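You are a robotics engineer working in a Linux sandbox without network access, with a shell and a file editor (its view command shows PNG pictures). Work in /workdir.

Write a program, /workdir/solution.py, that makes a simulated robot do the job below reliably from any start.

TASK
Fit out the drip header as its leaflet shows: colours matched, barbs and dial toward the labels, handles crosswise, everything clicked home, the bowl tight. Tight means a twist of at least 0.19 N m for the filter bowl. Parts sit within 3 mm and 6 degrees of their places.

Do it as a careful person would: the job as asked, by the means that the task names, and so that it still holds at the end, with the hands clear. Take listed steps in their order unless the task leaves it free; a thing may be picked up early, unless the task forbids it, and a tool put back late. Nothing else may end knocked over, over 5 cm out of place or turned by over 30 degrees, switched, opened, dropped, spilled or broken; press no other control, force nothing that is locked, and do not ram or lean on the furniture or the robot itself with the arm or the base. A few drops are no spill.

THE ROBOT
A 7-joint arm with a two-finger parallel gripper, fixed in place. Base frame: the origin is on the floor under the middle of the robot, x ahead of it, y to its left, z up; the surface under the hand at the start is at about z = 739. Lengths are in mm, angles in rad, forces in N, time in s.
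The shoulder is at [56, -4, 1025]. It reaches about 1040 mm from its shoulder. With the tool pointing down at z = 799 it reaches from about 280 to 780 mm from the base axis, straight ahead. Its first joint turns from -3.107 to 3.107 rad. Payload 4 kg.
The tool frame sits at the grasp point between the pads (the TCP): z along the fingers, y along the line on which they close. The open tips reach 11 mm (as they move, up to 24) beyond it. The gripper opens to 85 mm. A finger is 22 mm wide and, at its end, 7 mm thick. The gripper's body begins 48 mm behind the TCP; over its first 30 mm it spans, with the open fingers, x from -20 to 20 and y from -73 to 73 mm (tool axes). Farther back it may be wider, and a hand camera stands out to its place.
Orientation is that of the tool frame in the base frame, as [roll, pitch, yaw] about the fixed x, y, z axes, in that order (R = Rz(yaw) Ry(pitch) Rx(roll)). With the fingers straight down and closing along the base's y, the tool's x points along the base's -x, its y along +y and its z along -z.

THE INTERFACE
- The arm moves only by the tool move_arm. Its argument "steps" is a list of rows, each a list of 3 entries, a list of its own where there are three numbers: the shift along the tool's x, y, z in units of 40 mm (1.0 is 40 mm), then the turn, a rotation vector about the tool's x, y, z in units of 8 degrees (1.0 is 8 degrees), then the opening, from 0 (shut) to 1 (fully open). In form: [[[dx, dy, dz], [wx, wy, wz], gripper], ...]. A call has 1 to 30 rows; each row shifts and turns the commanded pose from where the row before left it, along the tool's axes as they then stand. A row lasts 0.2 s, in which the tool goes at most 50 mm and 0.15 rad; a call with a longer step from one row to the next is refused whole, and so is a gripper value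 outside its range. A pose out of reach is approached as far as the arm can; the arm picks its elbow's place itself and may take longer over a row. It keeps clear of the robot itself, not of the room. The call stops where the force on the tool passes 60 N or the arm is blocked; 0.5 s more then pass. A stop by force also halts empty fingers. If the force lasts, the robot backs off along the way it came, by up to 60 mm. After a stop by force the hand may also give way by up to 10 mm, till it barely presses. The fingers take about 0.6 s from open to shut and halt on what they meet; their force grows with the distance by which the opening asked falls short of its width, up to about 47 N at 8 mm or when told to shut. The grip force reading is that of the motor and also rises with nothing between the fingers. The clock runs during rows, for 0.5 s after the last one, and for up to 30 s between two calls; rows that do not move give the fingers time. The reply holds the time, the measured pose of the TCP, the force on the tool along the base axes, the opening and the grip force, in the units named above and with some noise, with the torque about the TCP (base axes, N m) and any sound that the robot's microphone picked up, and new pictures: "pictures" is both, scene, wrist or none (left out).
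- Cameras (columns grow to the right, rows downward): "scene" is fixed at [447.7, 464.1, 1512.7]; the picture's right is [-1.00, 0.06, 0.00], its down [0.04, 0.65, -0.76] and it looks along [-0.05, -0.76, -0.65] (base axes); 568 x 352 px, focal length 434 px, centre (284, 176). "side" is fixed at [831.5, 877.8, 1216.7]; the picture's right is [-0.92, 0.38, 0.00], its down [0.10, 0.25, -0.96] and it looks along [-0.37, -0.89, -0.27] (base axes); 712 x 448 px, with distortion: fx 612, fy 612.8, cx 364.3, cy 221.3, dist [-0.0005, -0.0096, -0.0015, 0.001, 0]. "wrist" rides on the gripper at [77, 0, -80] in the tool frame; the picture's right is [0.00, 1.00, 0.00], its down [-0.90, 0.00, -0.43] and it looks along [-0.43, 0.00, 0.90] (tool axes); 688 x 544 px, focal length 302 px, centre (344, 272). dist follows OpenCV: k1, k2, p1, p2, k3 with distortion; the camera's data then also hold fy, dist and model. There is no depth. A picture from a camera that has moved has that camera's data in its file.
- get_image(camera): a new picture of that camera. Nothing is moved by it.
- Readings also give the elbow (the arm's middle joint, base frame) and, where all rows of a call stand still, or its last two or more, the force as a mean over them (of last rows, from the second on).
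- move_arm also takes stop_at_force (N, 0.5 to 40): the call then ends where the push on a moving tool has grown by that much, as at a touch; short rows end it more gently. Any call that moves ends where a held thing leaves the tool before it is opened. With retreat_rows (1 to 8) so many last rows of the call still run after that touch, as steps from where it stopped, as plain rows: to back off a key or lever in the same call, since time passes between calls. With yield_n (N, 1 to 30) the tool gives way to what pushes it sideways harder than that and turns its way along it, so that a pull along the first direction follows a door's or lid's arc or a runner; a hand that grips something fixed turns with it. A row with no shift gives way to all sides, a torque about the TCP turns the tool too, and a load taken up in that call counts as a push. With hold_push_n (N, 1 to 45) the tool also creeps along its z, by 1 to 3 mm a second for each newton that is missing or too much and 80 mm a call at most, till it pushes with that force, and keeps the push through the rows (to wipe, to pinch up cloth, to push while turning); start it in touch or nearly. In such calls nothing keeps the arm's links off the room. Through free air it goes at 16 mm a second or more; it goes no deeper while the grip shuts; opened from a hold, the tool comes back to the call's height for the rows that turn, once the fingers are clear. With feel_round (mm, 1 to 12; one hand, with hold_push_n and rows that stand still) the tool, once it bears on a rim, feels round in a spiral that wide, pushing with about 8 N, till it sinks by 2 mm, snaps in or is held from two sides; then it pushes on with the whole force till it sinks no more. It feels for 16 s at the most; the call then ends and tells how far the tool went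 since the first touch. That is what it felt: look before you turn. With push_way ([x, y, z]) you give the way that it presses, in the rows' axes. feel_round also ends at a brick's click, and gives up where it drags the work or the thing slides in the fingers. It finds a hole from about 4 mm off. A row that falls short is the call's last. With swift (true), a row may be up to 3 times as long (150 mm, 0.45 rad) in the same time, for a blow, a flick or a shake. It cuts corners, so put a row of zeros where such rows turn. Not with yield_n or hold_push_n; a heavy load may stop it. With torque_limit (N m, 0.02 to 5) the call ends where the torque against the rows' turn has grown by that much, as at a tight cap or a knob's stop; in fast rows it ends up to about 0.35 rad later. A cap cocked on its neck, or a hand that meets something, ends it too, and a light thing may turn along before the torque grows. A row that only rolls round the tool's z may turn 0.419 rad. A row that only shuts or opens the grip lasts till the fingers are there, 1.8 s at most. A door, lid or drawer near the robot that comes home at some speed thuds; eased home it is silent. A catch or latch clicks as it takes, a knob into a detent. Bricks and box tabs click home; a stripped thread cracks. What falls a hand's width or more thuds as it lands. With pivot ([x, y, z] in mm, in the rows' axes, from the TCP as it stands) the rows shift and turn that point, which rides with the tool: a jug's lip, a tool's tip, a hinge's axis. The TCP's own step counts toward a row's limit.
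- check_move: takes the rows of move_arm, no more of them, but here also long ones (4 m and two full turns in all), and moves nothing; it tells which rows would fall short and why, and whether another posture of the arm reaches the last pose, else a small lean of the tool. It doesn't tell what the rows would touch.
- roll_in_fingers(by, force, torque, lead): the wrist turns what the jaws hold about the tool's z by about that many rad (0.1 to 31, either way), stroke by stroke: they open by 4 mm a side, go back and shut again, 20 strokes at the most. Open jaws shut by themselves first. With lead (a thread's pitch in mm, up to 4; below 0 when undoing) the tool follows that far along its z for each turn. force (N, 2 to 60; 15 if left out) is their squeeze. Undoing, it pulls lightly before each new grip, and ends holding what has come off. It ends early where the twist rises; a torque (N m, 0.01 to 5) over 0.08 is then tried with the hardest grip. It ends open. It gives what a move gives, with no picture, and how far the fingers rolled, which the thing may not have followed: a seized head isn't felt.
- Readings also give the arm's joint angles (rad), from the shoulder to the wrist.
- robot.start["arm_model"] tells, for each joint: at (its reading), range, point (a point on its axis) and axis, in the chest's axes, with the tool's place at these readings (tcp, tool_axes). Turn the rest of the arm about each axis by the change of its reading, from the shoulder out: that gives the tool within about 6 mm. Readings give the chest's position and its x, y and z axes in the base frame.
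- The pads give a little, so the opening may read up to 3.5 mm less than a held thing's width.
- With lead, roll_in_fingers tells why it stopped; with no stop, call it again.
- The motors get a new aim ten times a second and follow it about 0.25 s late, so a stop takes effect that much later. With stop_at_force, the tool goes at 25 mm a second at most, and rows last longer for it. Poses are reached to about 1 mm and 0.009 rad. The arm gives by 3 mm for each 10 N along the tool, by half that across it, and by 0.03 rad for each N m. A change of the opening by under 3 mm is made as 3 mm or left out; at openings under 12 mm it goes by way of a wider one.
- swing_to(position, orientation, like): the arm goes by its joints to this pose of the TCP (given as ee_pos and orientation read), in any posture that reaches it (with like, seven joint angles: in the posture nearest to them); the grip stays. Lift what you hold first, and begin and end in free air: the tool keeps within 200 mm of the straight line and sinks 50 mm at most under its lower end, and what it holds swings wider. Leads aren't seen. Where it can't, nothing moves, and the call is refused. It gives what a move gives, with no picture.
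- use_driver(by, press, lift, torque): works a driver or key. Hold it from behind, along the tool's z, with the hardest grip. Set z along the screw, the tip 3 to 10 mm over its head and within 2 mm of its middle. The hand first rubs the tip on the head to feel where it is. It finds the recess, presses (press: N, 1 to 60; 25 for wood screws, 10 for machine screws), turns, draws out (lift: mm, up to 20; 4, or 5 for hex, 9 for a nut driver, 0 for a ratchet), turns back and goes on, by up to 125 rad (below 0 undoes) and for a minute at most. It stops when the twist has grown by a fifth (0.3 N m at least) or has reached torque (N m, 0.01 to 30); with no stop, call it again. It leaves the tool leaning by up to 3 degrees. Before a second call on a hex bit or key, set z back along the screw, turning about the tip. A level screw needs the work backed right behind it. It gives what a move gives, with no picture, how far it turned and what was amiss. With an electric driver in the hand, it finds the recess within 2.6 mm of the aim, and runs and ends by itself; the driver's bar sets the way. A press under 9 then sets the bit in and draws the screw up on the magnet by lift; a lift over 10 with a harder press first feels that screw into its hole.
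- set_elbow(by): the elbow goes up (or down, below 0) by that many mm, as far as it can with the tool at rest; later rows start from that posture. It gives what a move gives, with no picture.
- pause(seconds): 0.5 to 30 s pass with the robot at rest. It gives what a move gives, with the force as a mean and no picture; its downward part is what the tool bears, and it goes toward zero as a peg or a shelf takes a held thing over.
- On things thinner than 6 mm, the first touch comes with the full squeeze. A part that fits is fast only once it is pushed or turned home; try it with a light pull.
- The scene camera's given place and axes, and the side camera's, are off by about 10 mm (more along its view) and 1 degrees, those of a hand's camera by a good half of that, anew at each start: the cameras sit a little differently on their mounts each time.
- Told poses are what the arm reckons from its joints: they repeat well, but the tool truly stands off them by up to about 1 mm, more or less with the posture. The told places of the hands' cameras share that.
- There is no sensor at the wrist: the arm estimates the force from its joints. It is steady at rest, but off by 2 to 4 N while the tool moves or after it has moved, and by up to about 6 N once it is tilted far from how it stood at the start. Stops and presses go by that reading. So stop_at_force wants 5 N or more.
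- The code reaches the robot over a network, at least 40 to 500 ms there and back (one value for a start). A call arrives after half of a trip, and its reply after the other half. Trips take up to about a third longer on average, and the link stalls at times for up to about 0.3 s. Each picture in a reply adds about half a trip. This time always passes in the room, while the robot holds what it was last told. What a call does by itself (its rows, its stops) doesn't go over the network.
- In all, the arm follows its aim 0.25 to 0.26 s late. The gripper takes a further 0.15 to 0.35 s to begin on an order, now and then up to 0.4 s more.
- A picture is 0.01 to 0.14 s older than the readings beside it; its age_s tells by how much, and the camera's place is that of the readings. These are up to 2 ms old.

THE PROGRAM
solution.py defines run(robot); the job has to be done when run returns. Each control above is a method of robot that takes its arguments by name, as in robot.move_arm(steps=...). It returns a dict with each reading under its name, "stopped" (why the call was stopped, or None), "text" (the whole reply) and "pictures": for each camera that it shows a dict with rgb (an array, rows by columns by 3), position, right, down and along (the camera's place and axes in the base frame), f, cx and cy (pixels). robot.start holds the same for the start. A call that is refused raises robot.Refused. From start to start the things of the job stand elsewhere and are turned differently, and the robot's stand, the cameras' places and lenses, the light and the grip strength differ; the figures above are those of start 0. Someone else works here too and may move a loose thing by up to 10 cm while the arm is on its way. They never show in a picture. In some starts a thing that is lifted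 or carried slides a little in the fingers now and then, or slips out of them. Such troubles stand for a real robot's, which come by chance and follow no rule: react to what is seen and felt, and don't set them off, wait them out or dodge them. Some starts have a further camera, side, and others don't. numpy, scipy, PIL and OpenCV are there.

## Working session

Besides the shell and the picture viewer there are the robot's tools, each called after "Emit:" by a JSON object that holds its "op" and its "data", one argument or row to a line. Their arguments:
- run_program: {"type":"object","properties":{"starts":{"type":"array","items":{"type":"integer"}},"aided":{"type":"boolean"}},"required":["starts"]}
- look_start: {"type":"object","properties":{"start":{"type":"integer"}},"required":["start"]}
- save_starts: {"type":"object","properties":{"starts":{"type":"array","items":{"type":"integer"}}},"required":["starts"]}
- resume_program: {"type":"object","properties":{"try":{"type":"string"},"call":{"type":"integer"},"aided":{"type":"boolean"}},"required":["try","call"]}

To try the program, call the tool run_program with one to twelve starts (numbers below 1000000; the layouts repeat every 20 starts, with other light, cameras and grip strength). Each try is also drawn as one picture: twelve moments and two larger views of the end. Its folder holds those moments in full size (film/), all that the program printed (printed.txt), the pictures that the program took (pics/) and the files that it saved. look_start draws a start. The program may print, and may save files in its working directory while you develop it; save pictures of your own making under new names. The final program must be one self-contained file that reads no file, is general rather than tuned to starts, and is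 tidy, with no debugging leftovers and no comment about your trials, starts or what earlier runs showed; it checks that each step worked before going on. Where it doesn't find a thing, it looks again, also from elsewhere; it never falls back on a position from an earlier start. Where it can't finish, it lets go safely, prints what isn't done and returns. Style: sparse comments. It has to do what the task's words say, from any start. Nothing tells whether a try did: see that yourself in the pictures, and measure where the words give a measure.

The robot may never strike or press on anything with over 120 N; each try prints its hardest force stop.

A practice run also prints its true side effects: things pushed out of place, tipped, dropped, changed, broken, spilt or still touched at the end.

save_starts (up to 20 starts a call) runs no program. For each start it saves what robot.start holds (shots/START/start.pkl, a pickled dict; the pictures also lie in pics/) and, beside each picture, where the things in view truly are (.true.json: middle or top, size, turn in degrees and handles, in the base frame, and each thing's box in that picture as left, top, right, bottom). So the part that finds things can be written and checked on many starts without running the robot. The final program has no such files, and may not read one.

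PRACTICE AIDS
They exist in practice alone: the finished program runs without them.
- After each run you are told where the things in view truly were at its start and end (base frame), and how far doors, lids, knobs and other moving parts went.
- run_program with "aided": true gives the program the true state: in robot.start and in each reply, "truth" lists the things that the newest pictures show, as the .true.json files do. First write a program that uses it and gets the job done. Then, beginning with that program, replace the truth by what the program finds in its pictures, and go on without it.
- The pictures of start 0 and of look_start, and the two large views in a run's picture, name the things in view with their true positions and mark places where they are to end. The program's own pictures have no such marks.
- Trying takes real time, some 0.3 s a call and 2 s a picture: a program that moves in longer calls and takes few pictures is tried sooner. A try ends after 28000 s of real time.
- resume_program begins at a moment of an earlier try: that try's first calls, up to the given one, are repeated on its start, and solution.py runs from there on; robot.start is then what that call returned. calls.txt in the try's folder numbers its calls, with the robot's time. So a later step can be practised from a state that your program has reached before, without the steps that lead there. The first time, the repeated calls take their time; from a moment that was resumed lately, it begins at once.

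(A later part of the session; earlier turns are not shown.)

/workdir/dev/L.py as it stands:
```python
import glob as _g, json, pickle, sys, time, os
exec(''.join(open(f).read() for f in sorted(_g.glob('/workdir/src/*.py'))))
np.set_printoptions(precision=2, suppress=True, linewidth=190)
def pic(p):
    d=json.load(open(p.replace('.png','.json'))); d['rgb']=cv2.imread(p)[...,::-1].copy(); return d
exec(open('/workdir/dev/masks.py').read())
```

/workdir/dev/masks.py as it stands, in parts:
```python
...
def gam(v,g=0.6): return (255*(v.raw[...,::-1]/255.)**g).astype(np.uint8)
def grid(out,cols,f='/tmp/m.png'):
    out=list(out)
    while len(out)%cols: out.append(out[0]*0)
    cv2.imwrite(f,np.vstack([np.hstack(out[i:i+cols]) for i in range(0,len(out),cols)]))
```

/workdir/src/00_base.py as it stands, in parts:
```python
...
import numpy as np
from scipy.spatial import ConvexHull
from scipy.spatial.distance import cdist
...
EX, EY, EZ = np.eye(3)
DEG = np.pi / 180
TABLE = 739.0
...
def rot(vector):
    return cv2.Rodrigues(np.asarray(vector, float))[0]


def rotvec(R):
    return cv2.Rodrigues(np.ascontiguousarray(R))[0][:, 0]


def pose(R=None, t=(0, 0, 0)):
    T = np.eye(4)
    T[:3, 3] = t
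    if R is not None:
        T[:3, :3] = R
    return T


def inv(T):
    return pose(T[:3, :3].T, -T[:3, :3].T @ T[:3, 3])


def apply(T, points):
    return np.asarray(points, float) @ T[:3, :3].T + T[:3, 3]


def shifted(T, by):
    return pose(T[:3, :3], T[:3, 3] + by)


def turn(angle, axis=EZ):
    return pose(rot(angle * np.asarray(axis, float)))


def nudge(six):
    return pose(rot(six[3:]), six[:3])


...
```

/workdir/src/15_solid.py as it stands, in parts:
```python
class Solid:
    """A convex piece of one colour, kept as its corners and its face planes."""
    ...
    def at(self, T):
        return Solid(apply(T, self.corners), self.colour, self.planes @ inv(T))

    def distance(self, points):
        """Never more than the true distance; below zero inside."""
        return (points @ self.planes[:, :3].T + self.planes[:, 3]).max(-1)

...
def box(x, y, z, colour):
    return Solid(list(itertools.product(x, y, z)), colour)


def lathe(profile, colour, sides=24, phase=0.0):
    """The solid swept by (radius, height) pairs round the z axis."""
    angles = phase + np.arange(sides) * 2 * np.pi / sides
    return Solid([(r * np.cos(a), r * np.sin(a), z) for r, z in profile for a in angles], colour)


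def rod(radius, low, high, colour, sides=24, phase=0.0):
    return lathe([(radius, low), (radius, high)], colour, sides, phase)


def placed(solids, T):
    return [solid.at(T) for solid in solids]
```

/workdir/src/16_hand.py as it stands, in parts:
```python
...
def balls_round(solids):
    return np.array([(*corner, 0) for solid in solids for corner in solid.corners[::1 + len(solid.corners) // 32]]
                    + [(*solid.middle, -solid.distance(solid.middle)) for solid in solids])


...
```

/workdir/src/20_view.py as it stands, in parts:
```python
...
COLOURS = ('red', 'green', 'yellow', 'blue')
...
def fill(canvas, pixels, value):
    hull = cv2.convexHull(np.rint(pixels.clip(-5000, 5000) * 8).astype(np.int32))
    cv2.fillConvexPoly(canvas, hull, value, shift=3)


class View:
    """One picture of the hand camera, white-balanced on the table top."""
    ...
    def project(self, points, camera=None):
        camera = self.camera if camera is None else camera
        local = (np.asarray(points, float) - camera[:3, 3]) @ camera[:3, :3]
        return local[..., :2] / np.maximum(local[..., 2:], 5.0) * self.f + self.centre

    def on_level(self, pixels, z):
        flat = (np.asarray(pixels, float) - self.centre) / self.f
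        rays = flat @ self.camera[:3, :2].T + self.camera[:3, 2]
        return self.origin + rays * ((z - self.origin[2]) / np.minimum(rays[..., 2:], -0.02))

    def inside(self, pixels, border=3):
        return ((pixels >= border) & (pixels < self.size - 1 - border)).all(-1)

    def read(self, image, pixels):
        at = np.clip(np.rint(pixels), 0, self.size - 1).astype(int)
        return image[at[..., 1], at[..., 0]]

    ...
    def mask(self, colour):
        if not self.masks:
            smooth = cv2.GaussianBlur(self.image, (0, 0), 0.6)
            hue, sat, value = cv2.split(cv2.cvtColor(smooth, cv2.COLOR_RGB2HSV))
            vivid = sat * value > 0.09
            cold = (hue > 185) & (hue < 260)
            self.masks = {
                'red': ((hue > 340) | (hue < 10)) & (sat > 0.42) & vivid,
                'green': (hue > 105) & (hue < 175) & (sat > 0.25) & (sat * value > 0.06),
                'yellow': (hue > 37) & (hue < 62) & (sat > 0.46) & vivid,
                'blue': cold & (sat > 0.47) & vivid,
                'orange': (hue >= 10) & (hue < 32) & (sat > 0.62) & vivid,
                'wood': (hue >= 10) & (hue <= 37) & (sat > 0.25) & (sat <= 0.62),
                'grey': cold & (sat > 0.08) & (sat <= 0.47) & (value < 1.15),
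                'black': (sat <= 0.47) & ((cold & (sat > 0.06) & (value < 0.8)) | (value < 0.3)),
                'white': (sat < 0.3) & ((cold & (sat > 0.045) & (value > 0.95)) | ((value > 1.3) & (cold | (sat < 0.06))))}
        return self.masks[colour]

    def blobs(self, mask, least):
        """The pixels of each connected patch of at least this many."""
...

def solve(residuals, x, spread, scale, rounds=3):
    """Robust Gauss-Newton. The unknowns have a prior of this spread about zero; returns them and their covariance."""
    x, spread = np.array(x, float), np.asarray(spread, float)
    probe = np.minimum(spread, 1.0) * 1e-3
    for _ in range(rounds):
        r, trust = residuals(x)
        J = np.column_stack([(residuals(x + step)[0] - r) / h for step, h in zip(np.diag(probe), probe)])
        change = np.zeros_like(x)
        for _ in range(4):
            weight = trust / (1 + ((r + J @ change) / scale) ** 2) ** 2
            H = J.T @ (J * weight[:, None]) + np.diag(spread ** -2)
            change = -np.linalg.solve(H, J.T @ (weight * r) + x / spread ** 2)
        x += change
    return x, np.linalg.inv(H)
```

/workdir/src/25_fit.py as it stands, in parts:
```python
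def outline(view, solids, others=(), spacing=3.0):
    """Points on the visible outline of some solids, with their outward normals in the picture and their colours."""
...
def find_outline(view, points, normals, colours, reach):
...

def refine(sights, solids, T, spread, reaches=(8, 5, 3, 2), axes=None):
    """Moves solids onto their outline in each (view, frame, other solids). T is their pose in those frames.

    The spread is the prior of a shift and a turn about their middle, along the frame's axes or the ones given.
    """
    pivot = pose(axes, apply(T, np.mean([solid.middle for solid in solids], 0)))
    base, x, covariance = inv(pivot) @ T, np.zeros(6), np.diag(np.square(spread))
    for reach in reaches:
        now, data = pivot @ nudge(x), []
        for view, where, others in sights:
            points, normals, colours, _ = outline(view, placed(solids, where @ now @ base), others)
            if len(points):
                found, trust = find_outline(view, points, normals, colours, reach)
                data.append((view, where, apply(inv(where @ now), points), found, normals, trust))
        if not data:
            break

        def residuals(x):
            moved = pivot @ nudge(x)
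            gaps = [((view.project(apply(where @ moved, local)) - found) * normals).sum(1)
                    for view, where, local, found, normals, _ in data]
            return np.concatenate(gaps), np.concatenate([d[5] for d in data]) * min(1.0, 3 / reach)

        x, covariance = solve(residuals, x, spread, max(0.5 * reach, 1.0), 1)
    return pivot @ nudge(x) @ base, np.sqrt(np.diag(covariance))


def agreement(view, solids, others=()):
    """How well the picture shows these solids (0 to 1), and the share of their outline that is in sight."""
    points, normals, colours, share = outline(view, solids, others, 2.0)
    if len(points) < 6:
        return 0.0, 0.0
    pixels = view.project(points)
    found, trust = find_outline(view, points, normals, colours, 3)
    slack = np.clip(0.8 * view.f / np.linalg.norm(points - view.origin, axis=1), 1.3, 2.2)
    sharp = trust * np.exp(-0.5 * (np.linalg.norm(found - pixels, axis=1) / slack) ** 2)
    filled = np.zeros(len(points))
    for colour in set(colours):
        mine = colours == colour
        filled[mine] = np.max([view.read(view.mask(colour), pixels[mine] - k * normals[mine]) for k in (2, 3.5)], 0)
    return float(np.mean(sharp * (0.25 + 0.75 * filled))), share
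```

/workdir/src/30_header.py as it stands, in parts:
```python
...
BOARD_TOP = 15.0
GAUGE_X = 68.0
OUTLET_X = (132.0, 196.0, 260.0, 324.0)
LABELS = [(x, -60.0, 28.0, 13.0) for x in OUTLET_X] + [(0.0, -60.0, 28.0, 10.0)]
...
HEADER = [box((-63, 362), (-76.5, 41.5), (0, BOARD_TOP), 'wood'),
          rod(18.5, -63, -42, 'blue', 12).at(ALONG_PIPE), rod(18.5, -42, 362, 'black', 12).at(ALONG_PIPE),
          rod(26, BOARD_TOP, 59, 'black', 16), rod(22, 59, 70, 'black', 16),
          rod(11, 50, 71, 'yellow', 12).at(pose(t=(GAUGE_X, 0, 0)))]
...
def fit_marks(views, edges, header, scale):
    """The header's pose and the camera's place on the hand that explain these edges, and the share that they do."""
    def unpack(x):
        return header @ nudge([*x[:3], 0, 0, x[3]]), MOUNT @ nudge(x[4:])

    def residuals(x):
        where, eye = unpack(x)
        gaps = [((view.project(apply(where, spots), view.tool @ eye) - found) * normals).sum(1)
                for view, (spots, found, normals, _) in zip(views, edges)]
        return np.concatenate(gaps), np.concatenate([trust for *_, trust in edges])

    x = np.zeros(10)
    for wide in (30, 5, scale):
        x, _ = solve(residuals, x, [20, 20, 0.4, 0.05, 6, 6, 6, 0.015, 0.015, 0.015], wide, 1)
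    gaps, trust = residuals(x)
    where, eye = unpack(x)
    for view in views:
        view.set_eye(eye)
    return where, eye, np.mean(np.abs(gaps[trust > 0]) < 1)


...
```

View /tmp/m.png

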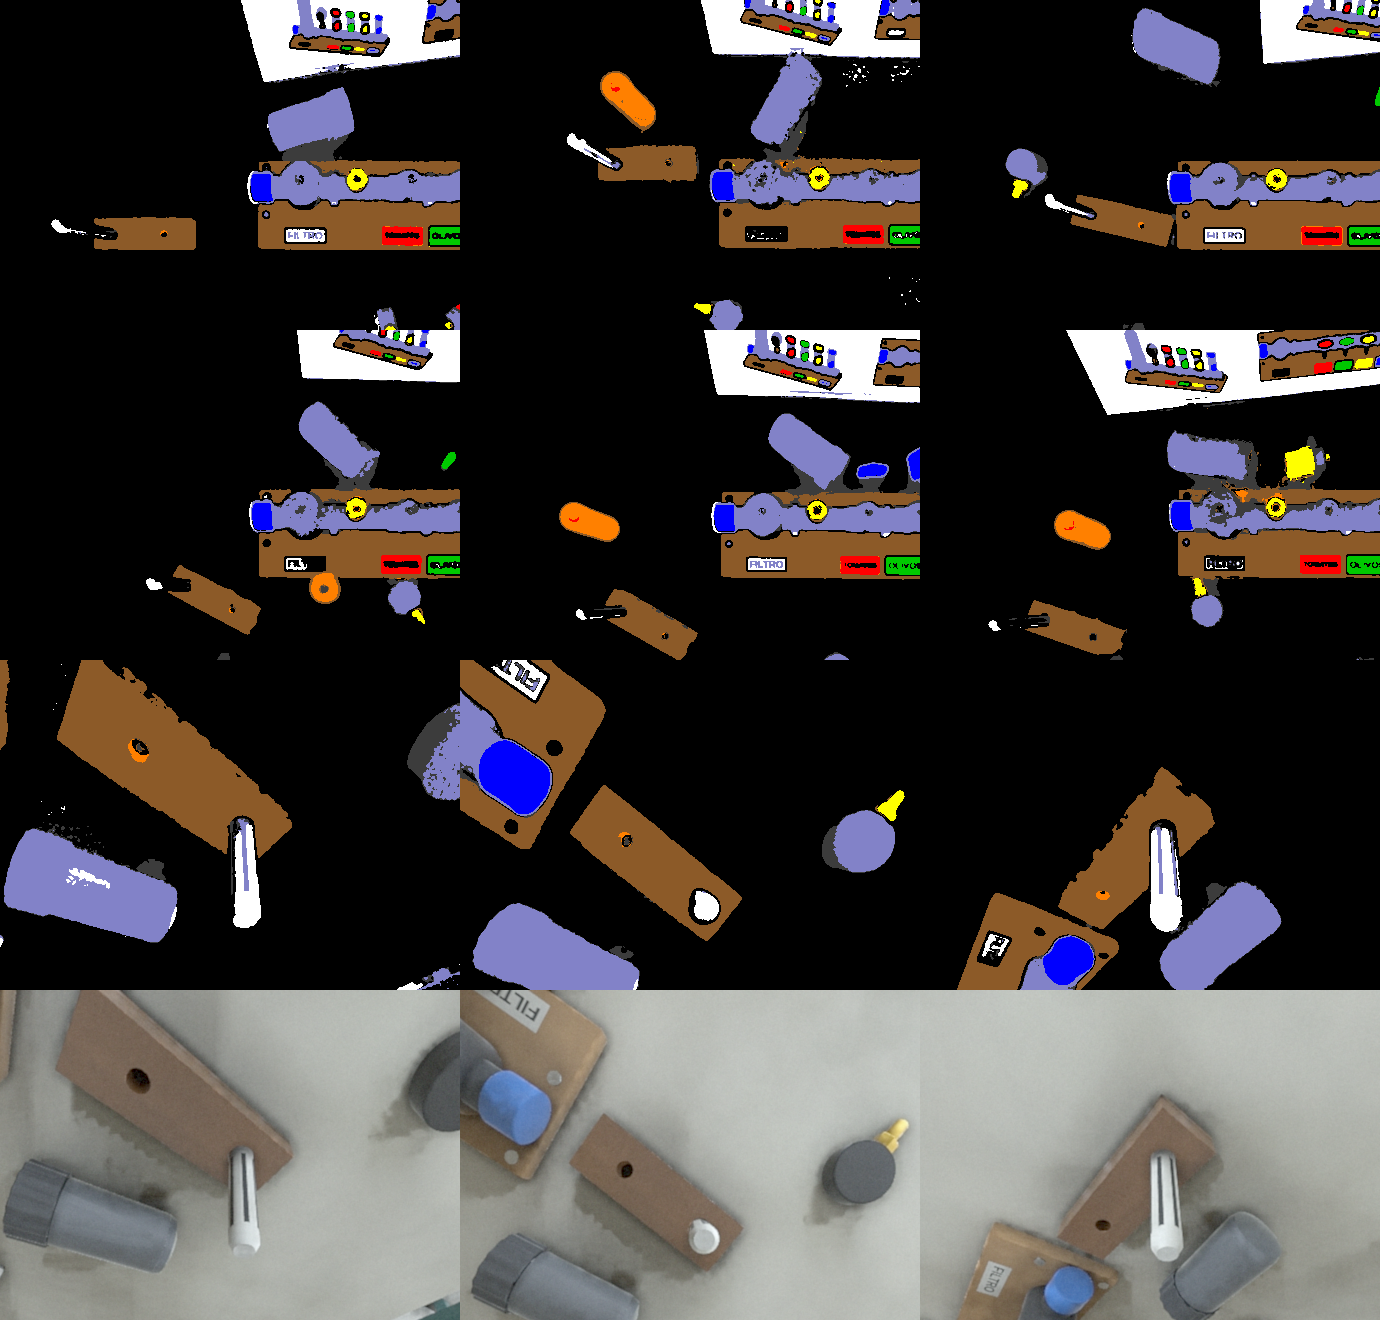

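```bash
cd /workdir && python3 - <<'E'
p='/workdir/src/20_view.py'; s=open(p).read()
a=s.index("def solve(")
s=s[:a]+'''def solve(residuals, x, doubt, scale):
    """A robust Gauss-Newton step for unknowns whose prior about zero has this covariance; returns the new one too."""
    probe, prior = np.minimum(np.sqrt(np.diag(doubt)), 1.0) * 1e-3, np.linalg.inv(doubt)
    r, trust = residuals(x)
    J = np.column_stack([(residuals(x + step)[0] - r) / h for step, h in zip(np.diag(probe), probe)])
    change = np.zeros_like(x)
    for _ in range(4):
        weight = trust / (1 + ((r + J @ change) / scale) ** 2) ** 2
        H = J.T @ (J * weight[:, None]) + prior
        change = -np.linalg.solve(H, J.T @ (weight * r) + prior @ x)
    return x + change, np.linalg.inv(H)


def spread(*deviations):
    return np.diag(np.square(deviations))
'''
s=s.replace("""                'grey': cold & (sat > 0.08) & (sat <= 0.47) & (value < 1.15),
                'black': (sat <= 0.47) & ((cold & (sat > 0.06) & (value < 0.8)) | (value < 0.3)),
""","""                'grey': cold & (sat > 0.06) & (sat <= 0.47) & (value < 1.3),
                'black': (sat <= 0.47) & ((cold & (sat > 0.06) & (value < 0.85)) | (value < 0.27)),
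""")
open(p,'w').write(s)
p='/workdir/src/30_header.py'; s=open(p).read()
s=s.replace("solve(residuals, x, [20, 20, 0.4, 0.05, 6, 6, 6, 0.015, 0.015, 0.015], wide, 1)","solve(residuals, x, spread(20, 20, 0.4, 0.05, 6, 6, 6, 0.015, 0.015, 0.015), wide)")
open(p,'w').write(s)
p='/workdir/src/25_fit.py'; s=open(p).read()
a=s.index("def refine("); b=s.index("def agreement(")
s=s[:a]+'''def refine(sights, solids, T, doubt, reaches=(5, 3, 2)):
    """Moves solids from this pose onto their outline in each (view, other solids).

    The doubt is the covariance of a shift and a turn about their middle, in the base axes; the new one is returned.
    """
    pivot = pose(t=apply(T, middle_of(solids)))
    base, x = inv(pivot) @ T, np.zeros(7)
    prior = block_diag(doubt, 0.5 ** 2)  # the last unknown is the blur's share in the outline, in pixels
    for reach in reaches:
        now, data = pivot @ nudge(x[:6]), []
        for view, others in sights:
            points, normals, colours, _ = outline(view, placed(solids, now @ base), others)
            if len(points):
                data.append((view, apply(inv(now), points), normals, *find_outline(view, points, normals, colours, reach)))
        if not data:
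            break

        def residuals(x):
            moved = pivot @ nudge(x[:6])
            gaps = [((view.project(apply(moved, local)) - found) * normals).sum(1) + x[6]
                    for view, local, normals, found, _ in data]
            return np.concatenate(gaps), np.concatenate([trust for *_, trust in data]) * min(1.0, 3 / reach)

        x, doubt = solve(residuals, x, prior, max(0.5 * reach, 1.0))
    return pivot @ nudge(x[:6]) @ base, doubt[:6, :6]


'''+s[b:]
open(p,'w').write(s)
p='/workdir/src/15_solid.py'; s=open(p).read()
s+='''

def middle_of(solids):
    return max(solids, key=lambda solid: solid.radius).middle
'''
open(p,'w').write(s)
p='/workdir/src/00_base.py'; s=open(p).read()
s=s.replace("from scipy.spatial import","from scipy.linalg import block_diag\nfrom scipy.spatial import")
open(p,'w').write(s)
E
cat > src/35_parts.py <<'E'


SIDEWAYS = turn(np.pi / 2, EX)
# A grip line runs through a part between these two points; the pads close on it, along one of its ways or any way.
GripLine = collections.namedtuple('GripLine', 'start end width ways')


class Thing:
    """A thing's frame has its origin at the foot and z up its axis. It rests at one of its (tilt, spin) in degrees."""
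    rests = [(0, 0)]
    turns = 0  # how many turns about its axis look alike; 0 for a round thing

    def __init__(self, colour):
        self.colour, self.body = colour, self.build(colour)
        self.middle = middle_of(self.body)
        self.corners = np.vstack([solid.corners for solid in self.body])
        self.radius = np.linalg.norm(self.corners - self.middle, axis=1).max()
        self.put(None)

    def put(self, T, doubt=None):
        self.pose, self.doubt = T, doubt
        self.solids = [] if T is None else placed(self.body, T)

    def resting(self, rest, yaw, spot):
        """The pose in this rest with the middle over a spot and the lowest corner on it."""
        T = turn(yaw) @ turn(rest[0] * DEG, EX) @ turn(rest[1] * DEG)
        return shifted(T, spot - [*apply(T, self.middle)[:2], apply(T, self.corners)[:, 2].min()])

    def yaws(self, rest):
        if rest[0] % 180:
            return np.arange(24) * np.pi / 12
        return np.arange(24 // self.turns) * np.pi / 12 if self.turns else [0.0]

    def __str__(self):
        return f'{self.colour} {self.name}' if self.colour in COLOURS else self.name


class LongRack(Thing):
    name, turns = 'long rack', 2

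    @staticmethod
    def build(colour):
        return [box((-94, 94), (-22, 22), (0, 19), colour)]


class ShortRack(Thing):
    name, turns = 'short rack', 2

    @staticmethod
    def build(colour):
        return [box((-65, 65), (-22, 22), (0, 19), colour)]


class Part(Thing):
    """Fitted, a part is turned as the header's frame is, with its foot at x and the height of its seat."""

    def __init__(self, colour, x):
        super().__init__(colour)
        self.x, self.balls, self.fitted = x, balls_round(self.body), False


class Cartridge(Part):
    name, height, seat = 'cartridge', 32, 45
    rests = [(0, 0), (90, 0)]
    grips = [GripLine((0, 0, 2), (0, 0, 30), 14, None)]

    @staticmethod
    def build(colour):
        return [lathe([(5.5, 0), (7, 2), (7, 30), (5.5, 32)], colour, 16)]


class Tap(Part):
    name, height, seat, turns = 'tap', 61, 59, 1
    rests = [(0, 0)] + [(90, spin) for spin in (74, -74, 110, -110, 145, -145, 180)]
    grips = [GripLine((0, 0, 1), (0, 0, 33), 34, None)]

    @staticmethod
    def build(colour):
        return [rod(17.2, 0, 34, colour, 12, np.pi / 12), rod(16, 34, 52, 'black'),
                box((-3.5, 3.5), (-3.5, 3.5), (52, 61), 'yellow'),
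                rod(4.5, 15, 38, 'black', 12).at(pose(t=(0, 0, 43)) @ SIDEWAYS)]


class Handle(Part):
    name, height, seat, turns = 'handle', 17, 111, 2
    rests = [(0, 0), (90, 11), (90, -11)]
    grips = [GripLine((0, 0, 0), (0, 0, 17), 16, [EY]), GripLine((0, 0, 0), (0, 0, 17), 40, [EX])]

    @staticmethod
    def build(colour):
        plan = [(i * x, j * y) for x, y in ((20, 4.1), (1, 7.8)) for i in (-1, 1) for j in (-1, 1)]
        return [Solid([(x, y, z) for x, y in plan for z in (0, 17)], colour)]


class Gauge(Part):
    name, height, seat, turns = 'gauge', 70, 55.5, 1
    rests = [(90, 0), (90, 180)] + [(tilt, spin) for tilt in (68, 100, 130, 165) for spin in (90, -90)]
    grips = [GripLine((0, -11, 47.5), (0, 11, 47.5), 45, [EX]), GripLine((0, 0, 30), (0, 0, 66), 22, [EY])]

    @staticmethod
    def build(colour):
        face = pose(t=(0, 0, 47.5)) @ SIDEWAYS
        return [rod(22.5, -11, 11, colour, 32).at(face), rod(20, 11, 11.2, 'white').at(face),
                rod(8.7, 15.5, 26, 'yellow', 6), rod(5, 0, 15.5, 'yellow', 12)]


class Spine(Part):
    name, height, seat = 'spine', 92, 56
    rests = [(0, 0), (90, 0)]
    grips = [GripLine((0, 0, 4), (0, 0, 88), 15, None)]

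    @staticmethod
    def build(colour):
        return [lathe([(7.5, 0), (7.5, 88), (5, 92)], colour, 16)]


class Pack(Part):
    name, height, seat = 'disc pack', 64, 70
    rests = [(0, 0), (90, 0)]
    grips = [GripLine((0, 0, 1), (0, 0, 63), 36, None)]

    @staticmethod
    def build(colour):
        return [rod(18, 0, 64, colour)]


class Bowl(Part):
    name, height, seat = 'bowl', 107, 59
    rests = [(0, 0), (92, 0)]
    grips = [GripLine((0, 0, 30), (0, 0, 98), 50, None)]

    @staticmethod
    def build(colour):
        return [rod(28, 0, 28, colour), lathe([(25, 28), (25, 98), (22, 103.6), (8, 107)], colour)]


def job_parts(colours):
    """All parts in the leaflet's order, for outlets whose labels have these colours."""
    return ([kind(colour, x) for kind in (Cartridge, Tap, Handle) for colour, x in zip(colours, OUTLET_X)]
            + [Gauge('black', GAUGE_X), Spine('white', 0), Pack('orange', 0), Bowl('grey', 0)])
E
cat > src/40_scene.py <<'E'


DARK = ('black', 'grey')
SHEET = box((-212, 212), (0, 2), (0, 302), 'white').at(turn(-29 * DEG, EX))
LEAFLET = Solid(np.vstack([SHEET.corners, [(x, 200, 0) for x in (-212, 212)]]), 'print')


def find_leaflet(views, header):
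    """The pose of the leaflet's lower edge, or None."""
    xs, ys, cell = np.arange(-500, 800, 4.0), np.arange(20, 500, 4.0), 4.0
    ground = apply(header, np.stack(np.broadcast_arrays(xs, ys[:, None], 0.0), -1))
    paper, count = np.zeros(ground.shape[:2]), np.full(ground.shape[:2], 0.3)
    for view in views:
        pixels = view.project(ground)
        seen = view.inside(pixels) & ~view.read(view.hand, pixels)
        paper += seen * (2.0 * view.read(view.mask('white'), pixels) - 1)
        count += seen
    dx, dy = np.meshgrid(np.arange(-62, 63) * cell, np.arange(-36, 37) * cell)
    best = (0.45, None)
    for yaw in np.arange(-30, 31, 1.5) * DEG:
        along, back = np.abs(dx * np.cos(yaw) + dy * np.sin(yaw)), dy * np.cos(yaw) - dx * np.sin(yaw)
        margin = (along < 212) & (back > 0) & (back < 16)
        around = (along < 236) & (np.abs(back) < 16) & ~margin
        stencil = (margin / margin.sum() - around / around.sum()) / 2
        score = cv2.filter2D(paper / count, -1, stencil, borderType=cv2.BORDER_CONSTANT)
        row, column = np.unravel_index(score.argmax(), score.shape)
        if score.max() > best[0]:
            best = (score.max(), header @ pose(rot(yaw * EZ), (xs[column], ys[row], 0)))
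    if best[1] is None:
        return None
    return refine([(view, view.fingers) for view in views], [SHEET], best[1], spread(9, 9, 0.5, 0.01, 0.01, 0.03))[0]


class Window:
    """A small, evenly scaled part of a view, for holding stencils of a thing against it."""
    CELL = 1.5

    def __init__(self, view, centre, reach, known):
        self.view, self.size = view, 2 * int(reach / self.CELL) + 1
        self.scale = max((centre - view.origin) @ view.camera[:3, 2], 60) / view.f / self.CELL
        self.corner = view.project(centre) - self.size // 2 / self.scale
        self.known = [solid for solid in known if (solid.middle - view.origin) @ view.camera[:3, 2] > 0]
        self.covered = self.paint(self.known) | (self.cut(~view.hand) < 0.5)
        self.cache = {}

    def cut(self, image):
        warp = np.column_stack([np.eye(2), -self.corner]) * self.scale
        return cv2.warpAffine(image.astype(np.float32), warp, (self.size, self.size))

    def cells(self, points):
        return (self.view.project(points) - self.corner) * self.scale

    def paint(self, solids):
        canvas = np.zeros((self.size, self.size), np.uint8)
        for solid in solids:
            fill(canvas, self.cells(solid.corners), 1)
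        return cv2.dilate(canvas, np.ones((3, 3))) > 0

    def evidence(self, colour):
        """1 where the colour shows and nothing known accounts for it, 0 where something known is, else -1."""
        if colour not in self.cache:
            alike = DARK if colour in DARK else ('wood', 'orange') if colour in ('wood', 'orange') else (colour,)
            taken = self.paint([solid for solid in self.known if solid.colour in (*alike, 'print')])
            shows = self.cut(self.view.mask(colour) & ~self.view.hand) * ~taken
            self.cache[colour] = (shows - (1 - shows) * ~self.covered).astype(np.float32)
        return self.cache[colour]

    def stencils(self, thing, T):
        """For each of the thing's colours, the weight of every cell; those round its outline count against it."""
        canvas, colours = np.zeros((self.size, self.size), np.uint8), []
        eye = apply(inv(T), self.view.origin)
        for solid in sorted(thing.body, key=lambda solid: -np.linalg.norm(solid.middle - eye)):
            colours += [] if solid.colour in colours else [solid.colour]
            fill(canvas, self.cells(apply(T, solid.corners)), 1 + colours.index(solid.colour))
        areas = {colour: (canvas == k + 1).astype(np.float32) for k, colour in enumerate(colours)}
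        total = sum(area.sum() ** 0.5 for area in areas.values()) + 1
        inner = {colour: area / (area.sum() ** 0.5 * total + 1) for colour, area in areas.items()}
        ring = (cv2.dilate(canvas, np.ones((7, 7))) > 0) & (cv2.dilate(canvas, np.ones((3, 3))) == 0)
        return inner, (ring / (ring.sum() + 1) * 1.5).astype(np.float32)

    def score(self, thing, T):
        """How well the thing at this pose fills its stencil, at most 1, and the share of it that could be judged."""
        inner, ring = self.stencils(thing, T)
        total = sum((weights * self.evidence(colour)).sum() for colour, weights in inner.items())
        judged = sum((weights * np.abs(self.evidence(colour))).sum() for colour, weights in inner.items())
        return total - (ring * self.evidence(thing.colour).clip(0)).sum(), judged

    def slide(self, thing, T):
        """The best score as the thing slides over its support from this pose, and the pose that gives it."""
        inner, ring = self.stencils(thing, T)
        x, y, w, h = cv2.boundingRect((ring > 0).astype(np.uint8))
        if not w:
            return -1.0, T

        def match(image, weights):
            return cv2.matchTemplate(image, weights[y:y + h, x:x + w], cv2.TM_CCORR)

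        scores = sum(match(self.evidence(colour), weights) for colour, weights in inner.items())
        scores -= match(self.evidence(thing.colour).clip(0), ring)
        _, best, _, place = cv2.minMaxLoc(scores)
        middle = apply(T, thing.middle)
        pixel = self.view.project(middle) + (np.array(place) - [x, y]) / self.scale
        return best, shifted(T, self.view.on_level(pixel, middle[2]) - middle)


class Scene:
    """What is known of the things on the table."""
    ORDER = (LongRack, ShortRack, Pack, Tap, Bowl, Gauge, Spine, Handle, Cartridge)

    def __init__(self, header, colours):
        self.header, self.parts = header, job_parts(colours)
        self.racks = [LongRack('wood'), ShortRack('wood')]
        self.things = sorted(self.racks + self.parts, key=lambda thing: self.ORDER.index(type(thing)))
        self.fixed = placed(HEADER, header)
        self.labels = [box((x - a, x + a), (y - b, y + b), (BOARD_TOP, BOARD_TOP + 0.1), colour).at(header)
                       for (x, y, a, b), colour in zip(LABELS, [*colours, 'white'])]
        self.leaflet = box((-200, 560), (140, 500), (0, 275), 'print').at(header)
        self.held = None

    def solids(self, *without):
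        return self.fixed + [self.leaflet] + [s for thing in self.things if thing not in without for s in thing.solids]

    def on_table(self, spot):
        x, y, _ = apply(inv(self.header), spot)
        return -490 < x < 785 and -325 < y < 480

    def support(self, spot):
        """The spot on the board, rack or table under this one."""
        for solid in [self.fixed[0]] + [solid for rack in self.racks for solid in rack.solids]:
            if solid.distance(np.array([*spot[:2], TABLE + 8])) < -3:
                return np.array([*spot[:2], solid.corners[:, 2].max()])
        return np.array([*spot[:2], TABLE])

    def sights(self, thing, T, views):
        """The nearest views that have this pose in them, each with all else that it shows."""
        middle, others = apply(T, thing.middle), self.solids(thing) + self.labels
        near = sorted((view for view in views if view.inside(view.project(middle), 8)
                       and not view.read(view.hand, view.project(middle))),
                      key=lambda view: np.linalg.norm(middle - view.origin))
        return [(view, others + view.fingers) for view in near[:4]]

    @staticmethod
    def judge(thing, T, sights):
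        """How well the views bear out this pose, up to 1, and how many whole views of it they amount to."""
        total = weight = 0.0
        for view, others in sights:
            region, judged = Window(view, apply(T, thing.middle), 1.4 * thing.radius + 8, others).score(thing, T)
            edges, _ = agreement(view, placed(thing.body, T), others)
            total, weight = total + (0.65 * region + 0.35 * edges * judged), weight + judged
        return total / (weight + 0.08), weight

    def guesses(self, thing, view):
        """Rough poses of the thing on patches of its colour that nothing known accounts for."""
        known = self.solids(thing) + self.labels
        alike = (*(DARK if thing.colour in DARK else (thing.colour,)), 'print')
        fresh = view.mask(thing.colour) & ~view.hand & ~view.paint([s for s in known if s.colour in alike], 2)
        fresh = cv2.morphologyEx(fresh.astype(np.uint8), cv2.MORPH_OPEN, np.ones((3, 3)))
        for pixels in view.blobs(fresh, 20):
            flat = view.on_level(pixels, TABLE + 15)
            centre = flat.mean(0)
            pixel = np.linalg.norm(centre - view.origin) / view.f
            if not self.on_table(centre) or pixel > 2.2 or len(pixels) * pixel ** 2 < 0.2 * thing.radius ** 1.8:
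                continue
            extent = min(np.linalg.norm(flat - centre, axis=1).max(), 70)
            window = Window(view, centre, 1.3 * thing.radius + 0.7 * extent + 12, known)
            for rest in thing.rests:
                spot = view.on_level(pixels.mean(0), apply(thing.resting(rest, 0, TABLE * EZ), thing.middle)[2])
                options = [window.slide(thing, thing.resting(rest, yaw, self.support(spot))) for yaw in thing.yaws(rest)]
                yield max(options, key=lambda option: option[0])

    def search(self, thing, views):
        """Looks for a thing whose place is not known."""
        guesses = sorted((guess for view in views for guess in self.guesses(thing, view)), key=lambda guess: -guess[0])
        best = (0.5, None, None)
        for score, T in guesses[:8]:
            if score < max(0.25, guesses[0][0] - 0.3):
                break
            sights = self.sights(thing, T, views)
            tip = 0.003 if T[2, 2] > 0.999 else 0.15
            T, doubt = refine(sights, thing.body, T, spread(4, 4, 0.2 + 12 * tip, tip, tip, 0.15))
            score, weight = self.judge(thing, T, sights)
            if score > best[0] and weight > 0.35:
                best = (score, T, doubt)
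        thing.score = best[0]
        thing.put(*best[1:])
E
cat > dev/t_scene.py <<'E'
exec(open('/workdir/dev/L.py').read())
cal=pickle.load(open('dev/cal004b.pkl','rb'))
NAMES={'cartridge':'flow cartridge','tap':'line tap','handle':'tap handle','gauge':'pressure gauge','spine':'filter spine','disc pack':'filter disc pack','bowl':'filter bowl'}
def truth(s):
    th={}
    for f in _g.glob(f'/workdir/shots/{s%20}/pics/*.true.json'):
        for t in json.load(open(f))['things']: th[t['name']]=t
    return th
def tname(p): return (p.colour+' ' if p.colour in COLOURS else '')+NAMES[p.name]
def centre(p): return apply(p.pose,(p.corners.max(0)+p.corners.min(0))/2)
def overlay(v,sc,S=1):
    im=cv2.resize(gam(v),None,fx=S,fy=S,interpolation=cv2.INTER_CUBIC)
    for so in [t.solids for t in sc.things if t.solids]+[[sc.leaflet]]:
        for s in so:
            if ((s.corners-v.origin)@v.camera[:3,2]).min()>20:
                h=cv2.convexHull(((v.project(s.corners)+.5)*S*8-4).astype(np.int32)); cv2.polylines(im,[h],True,(255,0,255),1,cv2.LINE_AA,3)
    return im
if __name__=='__main__' and len(sys.argv)>1 and sys.argv[1].isdigit():
  out=[]
  for s in map(int,sys.argv[1:]):
    H,eye=cal[s]; pics=pickle.load(open(f'runs/004_start{s}/data.pkl','rb'))[1]
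    vs=[View(p,gap,eye) for tag,gap,p,T in pics if tag in('survey','calib')]
    vs=[v for i,v in enumerate(vs) if i==0 or np.abs(v.tool-vs[i-1].tool).max()>5]
    sc=Scene(H,list(COLOURS)); t=time.time(); L=find_leaflet(vs,H); E=inv(H)@L; print(s,'leaflet',E[:3,3],rotvec(E[:3,:3])/DEG,round(time.time()-t,1))
    sc.leaflet=LEAFLET.at(L); th=truth(s)
    for p in sc.things:
        t=time.time(); sc.search(p,vs); dt=round(time.time()-t,1)
        if p.pose is None: print('  ',p,'MISSING',dt); continue
        if p in sc.racks: print('  ',p,round(p.score,2),dt,(inv(H)@p.pose)[:3,3]); continue
        tr=th[tname(p)]; print('  ',p,round(p.score,2),dt,centre(p)-tr['centre'],round(np.arccos(p.pose[2,2])/DEG),tr['tilt'])
    out+=[overlay(v,sc)[:400] for v in vs[1:3]]
  grid(out,2)
E
python3 dev/t_scene.py 0 5 6
```

```text
0 leaflet [150.08 187.83  -0.27] [-0.02  0.62  8.68] 0.3
   long rack 0.75 0.4 [502.49 -57.81   1.2 ]
   short rack 0.67 0.2 [-218.7   -58.96    1.14]
   disc pack MISSING 0.5
   red tap 0.64 3.0 [-0.59  0.78 -1.58] 91 90
   green tap 0.61 2.4 [0.1  0.92 0.49] 89 90
   yellow tap 0.61 3.4 [-11.29  12.08  11.93] 92 90
   blue tap 0.66 3.0 [-0.93  0.67 -1.4 ] 89 90
   bowl 0.6 1.4 [-0.59  0.25 -0.17] 92 92
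   gauge MISSING 5.7
   spine MISSING 0.4
   red handle 0.69 0.7 [-0.99  0.62  0.48] 0 0
   green handle 0.73 0.9 [-1.    1.3   0.26] 0 0
   yellow handle 0.6 1.3 [-0.52  2.04  0.25] 0 0
   blue handle 0.67 1.0 [-0.71  1.2   0.2 ] 0 0
   red cartridge 0.64 0.3 [-0.54  0.48  0.01] 0 0
   green cartridge 0.72 0.2 [-0.69  0.71  0.02] 0 0
   yellow cartridge 0.58 0.7 [-0.21  0.71 -0.09] 0 0
   blue cartridge 0.67 0.4 [-0.88  0.49 -0.03] 0 0
5 leaflet [133.47 193.37   0.96] [-0.47 -0.92 -0.76] 0.2
   long rack MISSING 0.4
   short rack 0.59 0.4 [-160.5    33.63    0.29]
   disc pack 0.71 0.3 [-0.14  0.29  0.01] 0 0
   red tap 0.63 2.7 [ 0.63 -0.03 -1.54] 90 88
   green tap 0.62 2.2 [ 0.18  0.38 -0.04] 90 90
   yellow tap 0.6 3.0 [ 0.78  0.61 -0.69] 90 90
   blue tap 0.62 4.0 [ 0.67 -0.21 -0.47] 90 90
   bowl MISSING 1.3
   gauge MISSING 7.6
   spine MISSING 0.8
   red handle 0.67 0.4 [0.1  0.91 0.47] 0 0
   green handle 0.63 0.3 [0.23 0.77 0.5 ] 0 0
   yellow handle 0.66 0.3 [0.57 1.26 0.47] 0 0
   blue handle 0.52 0.4 [0.99 0.32 0.46] 0 0
   red cartridge MISSING 0.1
   green cartridge 0.6 0.1 [0.65 0.66 0.02] 0 0
   yellow cartridge MISSING 0.2
   blue cartridge MISSING 0.2
6 leaflet [263.02 206.34   0.81] [-0.39  0.4   6.21] 0.2
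   long rack 0.77 0.3 [502.81 -57.56   0.11]
   short rack 0.72 0.2 [-139.85  -39.28    0.14]
   disc pack 0.74 0.3 [ 1.   -0.4   0.07] 0 0
   red tap 0.55 2.8 [0.33 0.15 0.74] 88 88
   green tap 0.65 1.9 [-0.66  0.38  0.6 ] 90 90
   yellow tap 0.64 2.5 [0.34 0.13 0.04] 91 90
   blue tap 0.66 2.1 [-0.39  1.21  0.59] 92 90
   bowl 0.56 0.8 [1.97 5.22 2.37] 84 92
   gauge 0.61 3.3 [ 1.   -0.47 -0.26] 90 90
   spine MISSING 0.4
   red handle 0.72 0.7 [ 0.39 -0.36  0.52] 0 0
   green handle 0.6 0.5 [0.85 0.07 0.56] 0 0
   yellow handle 0.69 0.5 [ 0.15 -0.2   0.52] 0 0
   blue handle 0.75 0.4 [-0.11  0.41  0.49] 0 0
   red cartridge 0.62 0.1 [ 0.6  -0.46  0.14] 0 0
   green cartridge 0.71 0.1 [ 0.86  0.58 -0.01] 0 0
   yellow cartridge 0.65 0.1 [-0.34 -0.73  0.  ] 0 0
   blue cartridge MISSING 0.3
```

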